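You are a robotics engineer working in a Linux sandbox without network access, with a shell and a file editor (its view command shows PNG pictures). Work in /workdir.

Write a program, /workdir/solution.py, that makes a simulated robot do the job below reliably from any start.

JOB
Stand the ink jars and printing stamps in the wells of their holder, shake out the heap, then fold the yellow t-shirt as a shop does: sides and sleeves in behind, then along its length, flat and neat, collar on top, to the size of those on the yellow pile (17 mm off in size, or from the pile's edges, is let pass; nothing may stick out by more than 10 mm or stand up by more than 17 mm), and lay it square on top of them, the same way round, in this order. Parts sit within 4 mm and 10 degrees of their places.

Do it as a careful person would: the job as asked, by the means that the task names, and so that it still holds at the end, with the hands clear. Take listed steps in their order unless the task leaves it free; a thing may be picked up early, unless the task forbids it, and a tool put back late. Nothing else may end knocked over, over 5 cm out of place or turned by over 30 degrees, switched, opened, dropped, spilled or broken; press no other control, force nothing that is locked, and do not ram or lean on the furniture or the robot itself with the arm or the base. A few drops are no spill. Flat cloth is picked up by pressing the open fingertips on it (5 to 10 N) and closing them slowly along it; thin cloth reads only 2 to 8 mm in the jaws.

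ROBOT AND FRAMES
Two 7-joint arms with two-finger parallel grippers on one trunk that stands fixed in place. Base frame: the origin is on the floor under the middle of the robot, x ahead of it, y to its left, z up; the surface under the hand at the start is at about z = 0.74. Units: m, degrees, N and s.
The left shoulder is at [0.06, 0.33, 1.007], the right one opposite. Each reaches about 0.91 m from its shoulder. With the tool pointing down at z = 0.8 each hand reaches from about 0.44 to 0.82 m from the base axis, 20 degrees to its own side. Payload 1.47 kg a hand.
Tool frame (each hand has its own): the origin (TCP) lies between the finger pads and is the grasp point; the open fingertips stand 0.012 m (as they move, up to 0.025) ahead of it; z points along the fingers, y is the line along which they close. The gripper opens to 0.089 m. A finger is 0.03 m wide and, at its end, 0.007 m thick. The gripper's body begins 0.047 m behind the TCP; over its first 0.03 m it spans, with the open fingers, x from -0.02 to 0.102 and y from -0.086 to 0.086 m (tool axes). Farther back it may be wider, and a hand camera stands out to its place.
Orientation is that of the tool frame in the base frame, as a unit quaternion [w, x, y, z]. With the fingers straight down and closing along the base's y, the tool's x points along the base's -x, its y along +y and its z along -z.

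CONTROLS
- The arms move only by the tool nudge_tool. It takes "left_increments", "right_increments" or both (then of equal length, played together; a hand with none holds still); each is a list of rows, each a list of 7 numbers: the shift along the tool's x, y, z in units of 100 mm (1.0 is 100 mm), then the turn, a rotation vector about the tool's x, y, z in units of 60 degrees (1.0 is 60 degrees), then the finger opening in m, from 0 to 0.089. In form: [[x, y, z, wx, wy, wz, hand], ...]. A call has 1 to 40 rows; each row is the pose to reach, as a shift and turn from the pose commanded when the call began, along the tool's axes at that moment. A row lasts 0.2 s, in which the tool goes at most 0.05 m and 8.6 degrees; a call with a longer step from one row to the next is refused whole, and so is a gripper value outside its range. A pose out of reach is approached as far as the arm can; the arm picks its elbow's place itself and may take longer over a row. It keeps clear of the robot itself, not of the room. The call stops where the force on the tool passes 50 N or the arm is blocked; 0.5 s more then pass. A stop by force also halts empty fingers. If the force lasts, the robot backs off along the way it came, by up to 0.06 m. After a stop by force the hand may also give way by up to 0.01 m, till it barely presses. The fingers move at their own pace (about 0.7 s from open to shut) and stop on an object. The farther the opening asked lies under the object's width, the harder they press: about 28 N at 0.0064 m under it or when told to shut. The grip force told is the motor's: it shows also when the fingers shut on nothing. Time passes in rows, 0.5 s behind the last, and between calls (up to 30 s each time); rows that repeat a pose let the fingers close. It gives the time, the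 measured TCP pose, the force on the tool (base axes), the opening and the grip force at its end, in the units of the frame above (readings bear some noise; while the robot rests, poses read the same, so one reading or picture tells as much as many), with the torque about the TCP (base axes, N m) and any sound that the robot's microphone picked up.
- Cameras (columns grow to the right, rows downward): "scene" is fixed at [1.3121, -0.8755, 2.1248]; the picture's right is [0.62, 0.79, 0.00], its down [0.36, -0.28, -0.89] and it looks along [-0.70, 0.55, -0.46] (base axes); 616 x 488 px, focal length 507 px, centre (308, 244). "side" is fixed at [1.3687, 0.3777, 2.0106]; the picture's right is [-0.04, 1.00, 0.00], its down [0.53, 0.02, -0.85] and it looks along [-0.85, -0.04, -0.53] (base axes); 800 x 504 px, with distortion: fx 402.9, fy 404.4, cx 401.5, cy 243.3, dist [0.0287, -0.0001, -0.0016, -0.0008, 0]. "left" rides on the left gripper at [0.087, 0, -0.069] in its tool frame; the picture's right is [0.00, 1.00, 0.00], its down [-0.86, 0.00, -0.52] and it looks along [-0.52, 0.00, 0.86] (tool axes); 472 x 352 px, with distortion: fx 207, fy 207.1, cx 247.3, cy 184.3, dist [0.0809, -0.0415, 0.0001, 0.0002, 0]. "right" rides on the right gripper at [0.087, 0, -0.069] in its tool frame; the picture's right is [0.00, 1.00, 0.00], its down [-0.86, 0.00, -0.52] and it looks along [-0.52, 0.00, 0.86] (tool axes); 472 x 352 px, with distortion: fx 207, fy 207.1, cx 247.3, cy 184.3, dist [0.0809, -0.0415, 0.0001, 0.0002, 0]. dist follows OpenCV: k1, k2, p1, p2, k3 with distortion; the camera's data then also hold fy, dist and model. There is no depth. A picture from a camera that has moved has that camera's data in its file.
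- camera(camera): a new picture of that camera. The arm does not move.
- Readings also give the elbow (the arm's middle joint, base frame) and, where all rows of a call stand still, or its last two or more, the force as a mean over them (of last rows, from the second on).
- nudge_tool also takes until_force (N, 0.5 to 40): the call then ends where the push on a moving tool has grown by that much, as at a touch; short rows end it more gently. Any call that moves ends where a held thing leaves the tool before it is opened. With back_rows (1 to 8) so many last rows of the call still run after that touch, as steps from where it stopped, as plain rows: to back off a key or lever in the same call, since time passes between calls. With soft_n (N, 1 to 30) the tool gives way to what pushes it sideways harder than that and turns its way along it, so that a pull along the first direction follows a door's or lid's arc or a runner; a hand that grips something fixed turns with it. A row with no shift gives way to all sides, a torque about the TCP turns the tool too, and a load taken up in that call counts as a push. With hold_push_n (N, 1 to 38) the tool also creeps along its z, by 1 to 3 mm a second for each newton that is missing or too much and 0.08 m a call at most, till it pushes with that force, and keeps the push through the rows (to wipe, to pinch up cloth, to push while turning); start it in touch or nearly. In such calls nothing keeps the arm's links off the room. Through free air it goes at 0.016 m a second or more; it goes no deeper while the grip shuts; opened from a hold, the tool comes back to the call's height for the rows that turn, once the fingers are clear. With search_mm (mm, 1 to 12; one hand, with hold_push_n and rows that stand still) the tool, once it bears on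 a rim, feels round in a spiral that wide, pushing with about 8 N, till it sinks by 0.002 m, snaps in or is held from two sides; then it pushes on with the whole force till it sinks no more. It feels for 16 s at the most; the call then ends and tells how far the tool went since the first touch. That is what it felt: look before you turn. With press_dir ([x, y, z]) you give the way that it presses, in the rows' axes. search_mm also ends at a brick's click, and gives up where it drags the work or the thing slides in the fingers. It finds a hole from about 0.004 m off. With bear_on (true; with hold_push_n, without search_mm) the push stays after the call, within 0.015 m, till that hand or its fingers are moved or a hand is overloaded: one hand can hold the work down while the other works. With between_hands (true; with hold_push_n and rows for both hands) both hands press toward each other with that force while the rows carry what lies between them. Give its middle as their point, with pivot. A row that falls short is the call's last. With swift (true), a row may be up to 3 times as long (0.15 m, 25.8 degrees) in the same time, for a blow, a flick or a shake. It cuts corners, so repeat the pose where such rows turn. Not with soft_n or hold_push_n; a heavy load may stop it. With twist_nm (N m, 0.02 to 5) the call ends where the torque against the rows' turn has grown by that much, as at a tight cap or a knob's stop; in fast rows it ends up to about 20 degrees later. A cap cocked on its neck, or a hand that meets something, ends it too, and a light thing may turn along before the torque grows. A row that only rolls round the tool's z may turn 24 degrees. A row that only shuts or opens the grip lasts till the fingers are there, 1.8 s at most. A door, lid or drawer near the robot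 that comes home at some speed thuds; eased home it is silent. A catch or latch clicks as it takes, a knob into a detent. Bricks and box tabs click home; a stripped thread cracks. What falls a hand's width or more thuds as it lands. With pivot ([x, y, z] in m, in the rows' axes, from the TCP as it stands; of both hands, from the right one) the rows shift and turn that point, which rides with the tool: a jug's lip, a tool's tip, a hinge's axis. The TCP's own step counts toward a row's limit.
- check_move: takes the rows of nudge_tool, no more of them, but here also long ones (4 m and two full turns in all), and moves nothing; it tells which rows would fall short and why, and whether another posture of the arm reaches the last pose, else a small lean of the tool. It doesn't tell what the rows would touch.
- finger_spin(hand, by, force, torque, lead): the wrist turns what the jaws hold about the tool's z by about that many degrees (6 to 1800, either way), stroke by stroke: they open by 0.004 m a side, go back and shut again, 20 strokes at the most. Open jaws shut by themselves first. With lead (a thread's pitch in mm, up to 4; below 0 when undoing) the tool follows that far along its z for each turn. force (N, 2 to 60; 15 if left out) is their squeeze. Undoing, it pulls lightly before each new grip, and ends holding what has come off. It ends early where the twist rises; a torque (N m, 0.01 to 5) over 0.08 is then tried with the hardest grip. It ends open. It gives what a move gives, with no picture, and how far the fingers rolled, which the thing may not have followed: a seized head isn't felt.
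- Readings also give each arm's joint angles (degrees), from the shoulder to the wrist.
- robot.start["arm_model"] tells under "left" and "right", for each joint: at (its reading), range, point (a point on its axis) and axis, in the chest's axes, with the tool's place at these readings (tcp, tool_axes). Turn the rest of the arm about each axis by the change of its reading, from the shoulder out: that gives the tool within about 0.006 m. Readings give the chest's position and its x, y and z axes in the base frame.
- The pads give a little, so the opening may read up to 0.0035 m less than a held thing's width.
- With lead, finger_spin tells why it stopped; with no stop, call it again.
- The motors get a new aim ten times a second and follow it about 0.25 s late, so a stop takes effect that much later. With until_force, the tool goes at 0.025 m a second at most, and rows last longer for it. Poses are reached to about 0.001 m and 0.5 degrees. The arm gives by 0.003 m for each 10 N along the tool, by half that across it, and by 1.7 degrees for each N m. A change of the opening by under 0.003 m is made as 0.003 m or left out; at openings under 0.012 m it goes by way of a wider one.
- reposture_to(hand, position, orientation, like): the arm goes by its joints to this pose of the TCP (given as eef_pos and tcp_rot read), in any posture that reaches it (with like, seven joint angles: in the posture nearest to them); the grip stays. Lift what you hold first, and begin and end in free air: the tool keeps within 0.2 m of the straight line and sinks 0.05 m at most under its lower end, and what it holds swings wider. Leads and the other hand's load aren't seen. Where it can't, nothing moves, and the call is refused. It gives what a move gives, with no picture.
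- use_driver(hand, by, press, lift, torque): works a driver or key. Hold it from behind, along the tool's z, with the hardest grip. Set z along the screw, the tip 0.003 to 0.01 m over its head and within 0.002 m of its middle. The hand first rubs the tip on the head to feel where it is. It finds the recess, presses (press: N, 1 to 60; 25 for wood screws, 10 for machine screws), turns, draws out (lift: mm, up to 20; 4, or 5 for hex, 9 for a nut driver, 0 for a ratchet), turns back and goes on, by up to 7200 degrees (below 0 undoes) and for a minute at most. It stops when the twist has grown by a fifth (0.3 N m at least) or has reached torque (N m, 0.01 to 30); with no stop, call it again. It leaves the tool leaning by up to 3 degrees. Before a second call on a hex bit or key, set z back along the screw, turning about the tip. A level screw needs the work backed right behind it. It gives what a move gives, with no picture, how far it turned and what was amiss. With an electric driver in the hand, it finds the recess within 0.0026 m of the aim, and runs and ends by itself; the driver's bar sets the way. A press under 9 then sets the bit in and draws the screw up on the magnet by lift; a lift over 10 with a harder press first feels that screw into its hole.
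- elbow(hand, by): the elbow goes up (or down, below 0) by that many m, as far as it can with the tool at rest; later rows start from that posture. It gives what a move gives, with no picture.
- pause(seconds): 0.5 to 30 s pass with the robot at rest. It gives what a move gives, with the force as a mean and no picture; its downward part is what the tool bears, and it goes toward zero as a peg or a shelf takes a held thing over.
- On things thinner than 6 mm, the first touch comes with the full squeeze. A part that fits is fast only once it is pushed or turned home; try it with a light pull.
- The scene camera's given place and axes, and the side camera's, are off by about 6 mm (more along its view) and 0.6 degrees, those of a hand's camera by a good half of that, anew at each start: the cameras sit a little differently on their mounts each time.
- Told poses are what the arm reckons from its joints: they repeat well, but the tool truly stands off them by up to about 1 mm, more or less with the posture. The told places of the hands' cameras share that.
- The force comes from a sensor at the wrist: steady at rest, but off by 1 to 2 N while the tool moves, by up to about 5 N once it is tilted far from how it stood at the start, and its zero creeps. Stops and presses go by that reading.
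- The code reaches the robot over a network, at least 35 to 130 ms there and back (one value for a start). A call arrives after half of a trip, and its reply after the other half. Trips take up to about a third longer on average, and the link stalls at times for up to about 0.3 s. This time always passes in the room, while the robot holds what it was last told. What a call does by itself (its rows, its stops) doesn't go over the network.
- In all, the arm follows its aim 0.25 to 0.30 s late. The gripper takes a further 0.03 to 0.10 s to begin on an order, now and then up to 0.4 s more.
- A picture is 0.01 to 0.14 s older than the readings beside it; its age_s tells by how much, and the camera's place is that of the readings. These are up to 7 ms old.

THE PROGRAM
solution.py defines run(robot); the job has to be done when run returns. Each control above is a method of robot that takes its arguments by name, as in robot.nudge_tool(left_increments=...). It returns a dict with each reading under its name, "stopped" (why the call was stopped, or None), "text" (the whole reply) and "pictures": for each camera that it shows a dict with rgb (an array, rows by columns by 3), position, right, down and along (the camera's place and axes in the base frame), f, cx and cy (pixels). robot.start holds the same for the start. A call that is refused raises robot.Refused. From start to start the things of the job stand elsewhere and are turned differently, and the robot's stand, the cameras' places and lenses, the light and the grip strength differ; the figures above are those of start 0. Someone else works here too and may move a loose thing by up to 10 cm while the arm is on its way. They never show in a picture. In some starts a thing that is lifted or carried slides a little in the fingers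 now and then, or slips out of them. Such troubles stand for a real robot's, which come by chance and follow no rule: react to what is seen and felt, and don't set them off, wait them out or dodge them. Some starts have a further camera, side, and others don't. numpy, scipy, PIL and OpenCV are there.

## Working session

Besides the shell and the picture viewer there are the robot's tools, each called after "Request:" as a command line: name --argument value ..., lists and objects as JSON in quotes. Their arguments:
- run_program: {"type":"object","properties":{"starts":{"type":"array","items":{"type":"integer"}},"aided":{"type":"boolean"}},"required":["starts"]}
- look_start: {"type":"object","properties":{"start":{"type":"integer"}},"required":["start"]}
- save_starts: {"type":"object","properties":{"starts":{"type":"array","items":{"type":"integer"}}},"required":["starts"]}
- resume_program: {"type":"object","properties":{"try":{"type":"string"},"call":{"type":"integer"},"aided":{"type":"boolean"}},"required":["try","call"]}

Start 0 reads:
t: 0.0
left_eef_pos: [0.4272, 0.3459, 1.0506]
left_tcp_rot: [-0.001, 0.0, 1.0, 0.0]
left_ft_force: [0.0, 0.0, 0.0]
left_torque: [0.0, 0.0, 0.0]
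left_finger_gap: 0.0889
left_grip_force: 0.0
left_joint angles: [61.5, -36.9, -47.9, 123.1, -26.5, 84.4, -157.1]
left_elbow: [0.0241, 0.478, 1.262]
right_eef_pos: [0.3887, -0.0473, 1.0818]
right_tcp_rot: [0.0, 0.0, 1.0, 0.0]
right_ft_force: [0.0, 0.0, 0.0]
right_torque: [0.0, 0.0, 0.0]
right_finger_gap: 0.0889
right_grip_force: 0.0
right_joint angles: [36.7, -8.8, 3.7, 107.6, 0.6, 81.1, -139.8]
right_elbow: [0.064, -0.323, 1.3051]
chest position: [-0.0001, 0.0, 1.0068]
chest axes: [[1.0, -0.0004, 0.0], [0.0004, 1.0, 0.0], [0.0, 0.0, 1.0]]
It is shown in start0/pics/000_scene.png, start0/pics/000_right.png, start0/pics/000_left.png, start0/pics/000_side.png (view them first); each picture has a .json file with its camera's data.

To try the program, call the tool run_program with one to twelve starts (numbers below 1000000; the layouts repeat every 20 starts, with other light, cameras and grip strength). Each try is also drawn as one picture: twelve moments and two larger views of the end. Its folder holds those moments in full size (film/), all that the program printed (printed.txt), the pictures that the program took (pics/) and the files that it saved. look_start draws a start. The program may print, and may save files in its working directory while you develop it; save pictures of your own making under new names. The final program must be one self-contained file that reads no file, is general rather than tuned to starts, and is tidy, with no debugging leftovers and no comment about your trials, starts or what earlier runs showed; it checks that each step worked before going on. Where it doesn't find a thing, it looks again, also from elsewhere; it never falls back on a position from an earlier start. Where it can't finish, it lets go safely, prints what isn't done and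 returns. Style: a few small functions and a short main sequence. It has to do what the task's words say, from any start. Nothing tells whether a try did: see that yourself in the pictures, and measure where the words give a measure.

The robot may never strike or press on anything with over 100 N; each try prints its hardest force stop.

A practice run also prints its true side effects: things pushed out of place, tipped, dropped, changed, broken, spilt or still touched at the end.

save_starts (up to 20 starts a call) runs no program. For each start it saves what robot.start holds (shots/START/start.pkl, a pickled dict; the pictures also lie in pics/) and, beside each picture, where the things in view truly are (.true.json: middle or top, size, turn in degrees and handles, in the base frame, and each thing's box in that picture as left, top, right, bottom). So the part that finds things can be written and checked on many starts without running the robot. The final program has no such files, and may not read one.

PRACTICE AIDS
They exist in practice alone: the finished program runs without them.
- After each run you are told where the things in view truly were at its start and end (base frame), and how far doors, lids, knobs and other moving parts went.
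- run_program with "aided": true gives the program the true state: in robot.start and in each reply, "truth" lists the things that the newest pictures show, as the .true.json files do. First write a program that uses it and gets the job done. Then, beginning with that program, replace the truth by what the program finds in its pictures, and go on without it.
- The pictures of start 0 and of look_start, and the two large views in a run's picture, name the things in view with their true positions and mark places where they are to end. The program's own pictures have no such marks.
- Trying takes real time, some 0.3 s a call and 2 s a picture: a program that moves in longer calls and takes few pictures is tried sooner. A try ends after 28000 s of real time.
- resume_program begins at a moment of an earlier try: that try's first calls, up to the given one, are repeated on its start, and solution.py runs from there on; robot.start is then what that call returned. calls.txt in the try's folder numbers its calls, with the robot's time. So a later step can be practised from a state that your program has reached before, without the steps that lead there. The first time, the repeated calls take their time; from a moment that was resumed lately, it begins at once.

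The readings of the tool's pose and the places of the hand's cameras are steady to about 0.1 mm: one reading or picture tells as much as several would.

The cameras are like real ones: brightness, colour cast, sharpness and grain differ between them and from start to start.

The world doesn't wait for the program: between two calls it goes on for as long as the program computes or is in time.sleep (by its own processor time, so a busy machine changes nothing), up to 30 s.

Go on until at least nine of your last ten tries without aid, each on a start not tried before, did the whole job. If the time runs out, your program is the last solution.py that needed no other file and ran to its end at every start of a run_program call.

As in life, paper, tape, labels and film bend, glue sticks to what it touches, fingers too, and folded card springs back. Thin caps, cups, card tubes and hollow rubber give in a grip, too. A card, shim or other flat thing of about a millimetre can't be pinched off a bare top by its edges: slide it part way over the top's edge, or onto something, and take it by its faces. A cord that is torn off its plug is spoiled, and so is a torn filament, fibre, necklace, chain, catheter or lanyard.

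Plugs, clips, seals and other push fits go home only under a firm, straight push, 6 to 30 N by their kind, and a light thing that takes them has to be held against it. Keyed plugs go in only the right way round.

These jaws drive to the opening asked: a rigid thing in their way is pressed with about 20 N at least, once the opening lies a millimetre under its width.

```bash
cd /workdir; ls -laR . | head -60; nproc; free -g; python3 -c "import cv2, scipy, numpy; print(cv2.__version__, scipy.__version__, numpy.__version__)"; pip list 2>/dev/null | head -80
```

```text
.:
total 16
drwxr-xr-x  4 agent agent 4096 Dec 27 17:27 .
drwxr-xr-x 22 root  root  4096 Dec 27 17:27 ..
drwxr-xr-x  2 agent agent 4096 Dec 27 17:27 pics
drwxr-xr-x  3 agent agent 4096 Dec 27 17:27 start0

./pics:
total 8
drwxr-xr-x 2 agent agent 4096 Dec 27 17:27 .
drwxr-xr-x 4 agent agent 4096 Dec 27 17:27 ..

./start0:
total 12
drwxr-xr-x 3 agent agent 4096 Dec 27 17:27 .
drwxr-xr-x 4 agent agent 4096 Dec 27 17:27 ..
drwxr-xr-x 2 agent agent 4096 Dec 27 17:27 pics

./start0/pics:
total 1552
drwxr-xr-x 2 agent agent   4096 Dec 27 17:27 .
drwxr-xr-x 3 agent agent   4096 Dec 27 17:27 ..
-rw-r--r-- 1 agent agent    271 Jan  1  1970 000_left.json
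-rw-r--r-- 1 agent agent 235425 Jan  1  1970 000_left.png
-rw-r--r-- 1 agent agent    272 Jan  1  1970 000_right.json
-rw-r--r-- 1 agent agent 232007 Jan  1  1970 000_right.png
-rw-r--r-- 1 agent agent    197 Jan  1  1970 000_scene.json
-rw-r--r-- 1 agent agent 546113 Jan  1  1970 000_scene.png
-rw-r--r-- 1 agent agent    277 Jan  1  1970 000_side.json
-rw-r--r-- 1 agent agent 542497 Jan  1  1970 000_side.png
2
               total        used        free      shared  buff/cache   available
Mem:               3           0           3           0           0           3
Swap:              0           0           0
4.12.0 1.16.1 2.3.5
```

View /workdir/start0/pics/000_scene.png

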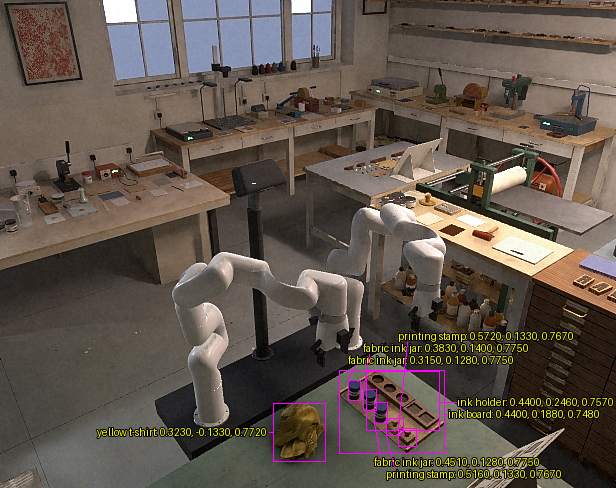

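View /workdir/start0/pics/000_side.png

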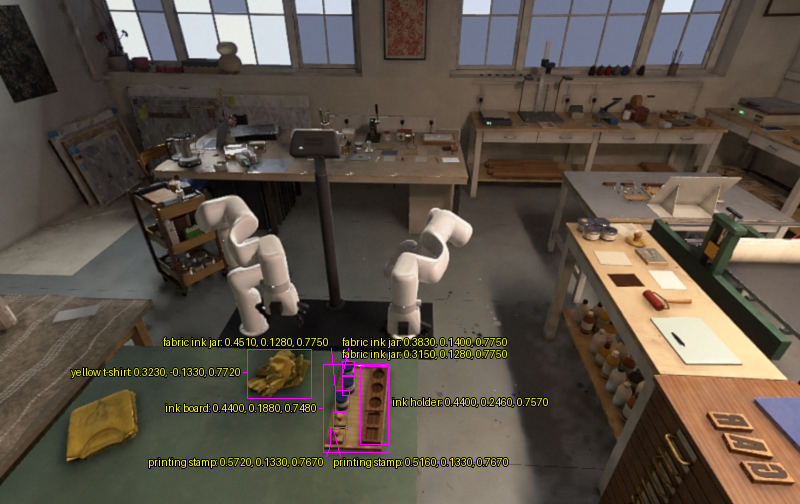

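View /workdir/start0/pics/000_left.png

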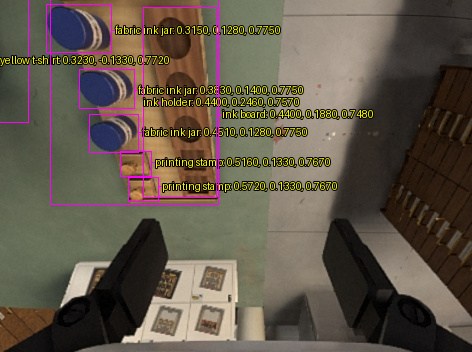

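View /workdir/start0/pics/000_right.png

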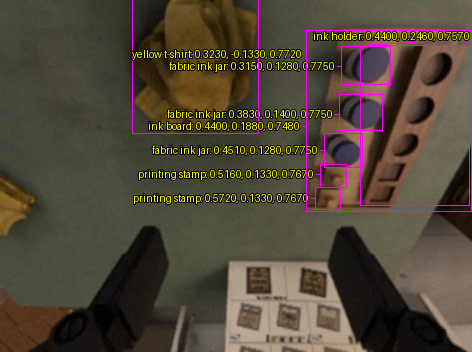

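Request:
save_starts --starts '[0,1,2,3,4,5,6,7,8,9,10,11,12,13,14,15,16,17,18,19]'

```text
shots/0: start.pkl, pics/000_scene.true.json, pics/000_right.true.json, pics/000_left.true.json, pics/000_side.true.json
shots/1: start.pkl, pics/000_scene.true.json, pics/000_right.true.json, pics/000_left.true.json, pics/000_side.true.json
shots/2: start.pkl, pics/000_scene.true.json, pics/000_right.true.json, pics/000_left.true.json, pics/000_side.true.json
shots/3: start.pkl, pics/000_scene.true.json, pics/000_right.true.json, pics/000_left.true.json, pics/000_side.true.json
shots/4: start.pkl, pics/000_scene.true.json, pics/000_right.true.json, pics/000_left.true.json, pics/000_side.true.json
shots/5: start.pkl, pics/000_scene.true.json, pics/000_right.true.json, pics/000_left.true.json, pics/000_side.true.json
shots/6: start.pkl, pics/000_scene.true.json, pics/000_right.true.json, pics/000_left.true.json, pics/000_side.true.json
shots/7: start.pkl, pics/000_scene.true.json, pics/000_right.true.json, pics/000_left.true.json, pics/000_side.true.json
shots/8: start.pkl, pics/000_scene.true.json, pics/000_right.true.json, pics/000_left.true.json, pics/000_side.true.json
shots/9: start.pkl, pics/000_scene.true.json, pics/000_right.true.json, pics/000_left.true.json, pics/000_side.true.json
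shots/10: start.pkl, pics/000_scene.true.json, pics/000_right.true.json, pics/000_left.true.json, pics/000_side.true.json
shots/11: start.pkl, pics/000_scene.true.json, pics/000_right.true.json, pics/000_left.true.json, pics/000_side.true.json
shots/12: start.pkl, pics/000_scene.true.json, pics/000_right.true.json, pics/000_left.true.json, pics/000_side.true.json
shots/13: start.pkl, pics/000_scene.true.json, pics/000_right.true.json, pics/000_left.true.json, pics/000_side.true.json
shots/14: start.pkl, pics/000_scene.true.json, pics/000_right.true.json, pics/000_left.true.json, pics/000_side.true.json
shots/15: start.pkl, pics/000_scene.true.json, pics/000_right.true.json, pics/000_left.true.json, pics/000_side.true.json
shots/16: start.pkl, pics/000_scene.true.json, pics/000_right.true.json, pics/000_left.true.json, pics/000_side.true.json
shots/17: start.pkl, pics/000_scene.true.json, pics/000_right.true.json, pics/000_left.true.json, pics/000_side.true.json
shots/18: start.pkl, pics/000_scene.true.json, pics/000_right.true.json, pics/000_left.true.json, pics/000_side.true.json
shots/19: start.pkl, pics/000_scene.true.json, pics/000_right.true.json, pics/000_left.true.json, pics/000_side.true.json
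```

```bash
cd /workdir; cat start0/pics/*.json; ls -R shots | head -40; python3 -m pip list 2>/dev/null; python3 --version; which gcc g++ cc; python3 -c "help('modules')" 2>/dev/null | tail -80
```

```text
{"position": [0.3405, 0.3457, 1.12], "right": [-0.002, 1.0, -0.0009], "down": [0.8577, 0.0021, 0.5142], "along": [0.5142, 0.0002, -0.8577], "f": 207.0, "cx": 247.3, "cy": 184.3, "fy": 207.1, "dist": [0.0809, -0.0415, 0.0001, 0.0002, 0], "model": "radial", "age_s": 0.046}{"position": [0.3012, -0.0468, 1.1515], "right": [-0.0012, 1.0, -0.0007], "down": [0.8569, 0.0014, 0.5156], "along": [0.5156, 0.0, -0.8569], "f": 207.0, "cx": 247.3, "cy": 184.3, "fy": 207.1, "dist": [0.0809, -0.0415, 0.0001, 0.0002, 0], "model": "radial", "age_s": 0.047}{"position": [1.3121, -0.8755, 2.1248], "right": [0.6191, 0.7853, 0.0], "down": [0.3612, -0.2847, -0.888], "along": [-0.6973, 0.5497, -0.4599], "f": 506.7, "cx": 308.0, "cy": 244.0, "age_s": 0.044}{"position": [1.3687, 0.3777, 2.0106], "right": [-0.0445, 0.999, 0.0], "down": [0.5262, 0.0234, -0.8501], "along": [-0.8492, -0.0378, -0.5267], "f": 402.9, "cx": 401.5, "cy": 243.3, "fy": 404.4, "dist": [0.0287, -0.0001, -0.0016, -0.0008, 0], "model": "radial", "age_s": 0.038}shots:
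0
1
10
11
12
13
14
15
16
17
18
19
2
3
4
5
6
7
8
9

shots/0:
pics
start.pkl

shots/0/pics:
000_left.json
000_left.png
000_left.true.json
000_right.json
000_right.png
000_right.true.json
000_scene.json
000_scene.png
000_scene.true.json
000_side.json
000_side.png
000_side.true.json

Python 3.13.15
__future__          _string             fileinput           resource
__hello__           _strptime           fnmatch             rlcompleter
__phello__          _struct             fractions           robot_link
_abc                _suggestions        fsspec              runpy
_aix_support        _symtable           ftplib              sched
_android_support    _sysconfig          functools           scipy
_apple_support      _sysconfigdata__linux_x86_64-linux-gnu gc                  secrets
_ast                _testbuffer         genericpath         select
_asyncio            _testcapi           getopt              selectors
_bisect             _testclinic         getpass             shelve
_blake2             _testclinic_limited gettext             shlex
_bz2                _testexternalinspection glfw                shutil
_codecs             _testimportmultiple glob                signal
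_codecs_cn          _testinternalcapi   graphlib            site
_codecs_hk          _testlimitedcapi    grp                 smtplib
_codecs_iso2022     _testmultiphase     gzip                socket
_codecs_jp          _testsinglephase    hashlib             socketserver
_codecs_kr          _thread             heapq               sqlite3
_codecs_tw          _threading_local    hmac                sre_compile
_collections        _tokenize           html                sre_constants
_collections_abc    _tracemalloc        http                sre_parse
_colorize           _typing             idlelib             ssl
_compat_pickle      _uuid               imaplib             stat
_compression        _warnings           importlib           statistics
_contextvars        _weakref            importlib_resources string
_csv                _weakrefset         inspect             stringprep
_ctypes             _xxtestfuzz         io                  struct
_ctypes_test        _zoneinfo           ipaddress           subprocess
_curses             abc                 itertools           symtable
_curses_panel       absl                json                sys
_datetime           antigravity         keyword             sysconfig
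_dbm                argparse            linecache           syslog
_decimal            array               locale              tabnanny
_elementtree        ast                 logging             tarfile
_functools          asyncio             lzma                tempfile
_gdbm               atexit              mailbox             termios
_hashlib            base64              marshal             test
_heapq              bdb                 math                textwrap
_imp                binascii            mimetypes           this
_interpchannels     bisect              mmap                threading
_interpqueues       builtins            modulefinder        time
_interpreters       bz2                 mujoco              timeit
_io                 cProfile            multiprocessing     tkinter
_ios_support        calendar            netrc               token
_json               cmath               ntpath              tokenize
_locale             cmd                 nturl2path          tomllib
_lsprof             code                numbers             trace
_lzma               codecs              numpy               traceback
_markupbase         codeop              opcode              tracemalloc
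_md5                collections         operator            tty
_multibytecodec     colorsys            optparse            turtle
_multiprocessing    compileall          os                  turtledemo
_opcode             concurrent          pathlib             types
_opcode_metadata    configparser        pdb                 typing
_operator           contextlib          pickle              typing_extensions
_osx_support        contextvars         pickletools         unicodedata
_pickle             copy                pkgutil             unittest
_posixshmem         copyreg             platform            urllib
_posixsubprocess    csv                 plistlib            uuid
_py_abc             ctypes              poplib              venv
_pydatetime         curses              posix               warnings
_pydecimal          cv2                 posixpath           wave
_pyio               dataclasses         pprint              weakref
_pylong             datetime            profile             webbrowser
_pyrepl             dbm                 pstats              wsgiref
_queue              decimal             pty                 xml
_random             difflib             pwd                 xmlrpc
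_sha1               dis                 py_compile          xxlimited
_sha2               doctest             pyclbr              xxlimited_35
_sha3               email               pydoc               xxsubtype
_signal             encodings           pydoc_data          zipapp
_sitebuiltins       ensurepip           pyexpat             zipfile
_socket             enum                queue               zipimport
_sqlite3            errno               quopri              zipp
_sre                etils               random              zlib
_ssl                faulthandler        re                  zoneinfo

Enter any module name to get more help.  Or, type "modules spam" to search
for modules whose name or summary contain the string "spam".
which: no gcc in (/usr/local/sbin:/usr/local/bin:/usr/sbin:/usr/bin:/sbin:/bin)
which: no g++ in (/usr/local/sbin:/usr/local/bin:/usr/sbin:/usr/bin:/sbin:/bin)
which: no cc in (/usr/local/sbin:/usr/local/bin:/usr/sbin:/usr/bin:/sbin:/bin)
```

```bash
cd /workdir; cat shots/0/pics/000_side.true.json; echo; python3 -c "
import pickle
s=pickle.load(open('shots/0/start.pkl','rb'))
for k,v in s.items():
    if k=='pictures':
        for c,p in v.items(): print(c,{a:(b if a!='rgb' else b.shape) for a,b in p.items()})
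    else: print(k,':',v)
"
```

```text
{"time_s": 0.0, "things": [{"name": "fabric ink jar", "centre": [0.315, 0.128, 0.775], "size": [0.045, 0.045, 0.06], "yaw": -90.0, "tilt": 0, "foot_top_z": [0.745, 0.805], "box": [342, 361, 354, 376]}, {"name": "fabric ink jar", "centre": [0.383, 0.14, 0.775], "size": [0.045, 0.045, 0.06], "yaw": -90.0, "tilt": 0, "foot_top_z": [0.745, 0.805], "box": [342, 375, 355, 395]}, {"name": "fabric ink jar", "centre": [0.451, 0.128, 0.775], "size": [0.045, 0.045, 0.06], "yaw": -90.0, "tilt": 0, "foot_top_z": [0.745, 0.805], "box": [335, 390, 349, 411]}, {"name": "printing stamp", "centre": [0.516, 0.133, 0.767], "size": [0.041, 0.041, 0.044], "yaw": -90.0, "tilt": 0, "foot_top_z": [0.745, 0.789], "box": [333, 412, 347, 429]}, {"name": "printing stamp", "centre": [0.572, 0.133, 0.767], "size": [0.041, 0.041, 0.044], "yaw": -90.0, "tilt": 0, "foot_top_z": [0.745, 0.789], "box": [330, 427, 345, 445]}, {"name": "yellow t-shirt", "centre": [0.323, -0.133, 0.772], "corners": [[0.37, -0.25, 0.748], [0.421, -0.177, 0.742], [0.252, -0.033, 0.744], [0.222, -0.082, 0.744]], "top_z": 0.851, "own_corners": [[0.244, -0.138, 0.741], [0.316, -0.129, 0.741], [0.372, -0.231, 0.741], [0.268, -0.056, 0.741]], "lies_open": 0.21, "neck": [0.407, -0.155, 0.745], "box": [247, 349, 311, 398]}, {"name": "ink holder", "centre": [0.44, 0.246, 0.757], "size": [0.066, 0.3, 0.024], "yaw": -90.0, "tilt": 0, "foot_top_z": [0.745, 0.769], "box": [360, 366, 388, 444]}, {"name": "ink board", "centre": [0.44, 0.188, 0.748], "size": [0.19, 0.34, 0.017], "yaw": -90.0, "tilt": 0, "foot_top_z": [0.74, 0.757], "box": [323, 364, 389, 452]}]}
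stopped : None
text : t: 0.0
left_eef_pos: [0.4272, 0.3459, 1.0506]
left_tcp_rot: [-0.001, 0.0, 1.0, 0.0]
left_ft_force: [0.0, 0.0, 0.0]
left_torque: [0.0, 0.0, 0.0]
left_finger_gap: 0.0889
left_grip_force: 0.0
left_joint angles: [61.5, -36.9, -47.9, 123.1, -26.5, 84.4, -157.1]
left_elbow: [0.0241, 0.478, 1.262]
right_eef_pos: [0.3887, -0.0473, 1.0818]
right_tcp_rot: [0.0, 0.0, 1.0, 0.0]
right_ft_force: [0.0, 0.0, 0.0]
right_torque: [0.0, 0.0, 0.0]
right_finger_gap: 0.0889
right_grip_force: 0.0
right_joint angles: [36.7, -8.8, 3.7, 107.6, 0.6, 81.1, -139.8]
right_elbow: [0.064, -0.323, 1.3051]
chest position: [-0.0001, 0.0, 1.0068]
chest axes: [[1.0, -0.0004, 0.0], [0.0004, 1.0, 0.0], [0.0, 0.0, 1.0]]
t : 0.0
left_eef_pos : [0.4272, 0.3459, 1.0506]
left_tcp_rot : [-0.001, 0.0, 1.0, 0.0]
left_ft_force : [0.0, 0.0, 0.0]
left_torque : [0.0, 0.0, 0.0]
left_finger_gap : 0.0889
left_grip_force : 0.0
left_joint angles : [61.5, -36.9, -47.9, 123.1, -26.5, 84.4, -157.1]
left_elbow : [0.0241, 0.478, 1.262]
right_eef_pos : [0.3887, -0.0473, 1.0818]
right_tcp_rot : [0.0, 0.0, 1.0, 0.0]
right_ft_force : [0.0, 0.0, 0.0]
right_torque : [0.0, 0.0, 0.0]
right_finger_gap : 0.0889
right_grip_force : 0.0
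right_joint angles : [36.7, -8.8, 3.7, 107.6, 0.6, 81.1, -139.8]
right_elbow : [0.064, -0.323, 1.3051]
chest position : [-0.0001, 0.0, 1.0068]
chest axes : [[1.0, -0.0004, 0.0], [0.0004, 1.0, 0.0], [0.0, 0.0, 1.0]]
scene {'position': array([ 1.3121, -0.8755,  2.1248]), 'right': array([0.6191, 0.7853, 0.    ]), 'down': array([ 0.3612, -0.2847, -0.888 ]), 'along': array([-0.6973,  0.5497, -0.4599]), 'f': 506.7, 'cx': 308.0, 'cy': 244.0, 'age_s': 0.044, 'rgb': (488, 616, 3)}
right {'position': array([ 0.3012, -0.0468,  1.1515]), 'right': array([-1.2e-03,  1.0e+00, -7.0e-04]), 'down': array([0.8569, 0.0014, 0.5156]), 'along': array([ 0.5156,  0.    , -0.8569]), 'f': 207.0, 'cx': 247.3, 'cy': 184.3, 'fy': 207.1, 'dist': array([ 0.0809, -0.0415,  0.0001,  0.0002,  0.    ]), 'model': 'radial', 'age_s': 0.047, 'rgb': (352, 472, 3)}
left {'position': array([0.3405, 0.3457, 1.12  ]), 'right': array([-2.e-03,  1.e+00, -9.e-04]), 'down': array([0.8577, 0.0021, 0.5142]), 'along': array([ 5.142e-01,  2.000e-04, -8.577e-01]), 'f': 207.0, 'cx': 247.3, 'cy': 184.3, 'fy': 207.1, 'dist': array([ 0.0809, -0.0415,  0.0001,  0.0002,  0.    ]), 'model': 'radial', 'age_s': 0.046, 'rgb': (352, 472, 3)}
side {'position': array([1.3687, 0.3777, 2.0106]), 'right': array([-0.0445,  0.999 ,  0.    ]), 'down': array([ 0.5262,  0.0234, -0.8501]), 'along': array([-0.8492, -0.0378, -0.5267]), 'f': 402.9, 'cx': 401.5, 'cy': 243.3, 'fy': 404.4, 'dist': array([ 0.0287, -0.0001, -0.0016, -0.0008,  0.    ]), 'model': 'radial', 'age_s': 0.038, 'rgb': (504, 800, 3)}
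arm_model : {'left': {'at': [61.49, -36.9, -47.87, 123.07, -26.55, 84.43, -157.11], 'range': [[-175.0, 175.0], [-116.0, 118.0], [-175.0, 175.0], [-3.0, 181.0], [-175.0, 175.0], [-95.0, 178.0], [-175.0, 175.0]], 'point': [[0.06, 0.33, 0.0], [0.06, 0.33, 0.0], [-0.024, 0.4846, 0.2343], [0.0237, 0.4784, 0.2555], [0.3576, 0.3754, 0.2906], [0.3576, 0.3754, 0.2906], [0.4274, 0.3459, 0.1934]], 'axis': [[0.0, 0.0, -1.0], [0.8787, 0.4773, 0.0], [0.2866, -0.5276, -0.7997], [0.3064, 0.8413, -0.4453], [-0.9171, 0.3863, 0.0989], [0.3882, 0.9216, -0.0006], [0.0019, -0.0002, 1.0]], 'slides': [False, False, False, False, False, False, False], 'tcp': [0.4271, 0.346, 0.0436], 'tool_axes': [[-1.0, -0.0009, 0.0019], [-0.0009, 1.0, 0.0002], [-0.0019, 0.0002, -1.0]]}, 'right': {'at': [36.66, -8.78, 3.7, 107.61, 0.6, 81.15, -139.78], 'range': [[-175.0, 175.0], [-116.0, 118.0], [-175.0, 175.0], [-3.0, 181.0], [-175.0, 175.0], [-95.0, 178.0], [-175.0, 175.0]], 'point': [[0.06, -0.33, 0.0], [0.06, -0.33, 0.0], [0.0241, -0.3567, 0.2896], [0.0636, -0.3231, 0.2976], [0.3306, -0.0962, 0.3215], [0.3306, -0.0962, 0.3215], [0.3886, -0.0471, 0.2245]], 'axis': [[0.0, 0.0, 1.0], [-0.597, 0.8022, 0.0], [-0.1224, -0.0911, 0.9883], [-0.647, 0.7624, -0.0099], [0.7544, 0.6382, -0.1538], [-0.6458, 0.7635, 0.0005], [-0.0003, 0.0004, -1.0]], 'slides': [False, False, False, False, False, False, False], 'tcp': [0.3886, -0.047, 0.0747], 'tool_axes': [[-1.0, 0.0, 0.0003], [0.0, 1.0, 0.0004], [-0.0003, 0.0004, -1.0]]}}
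```

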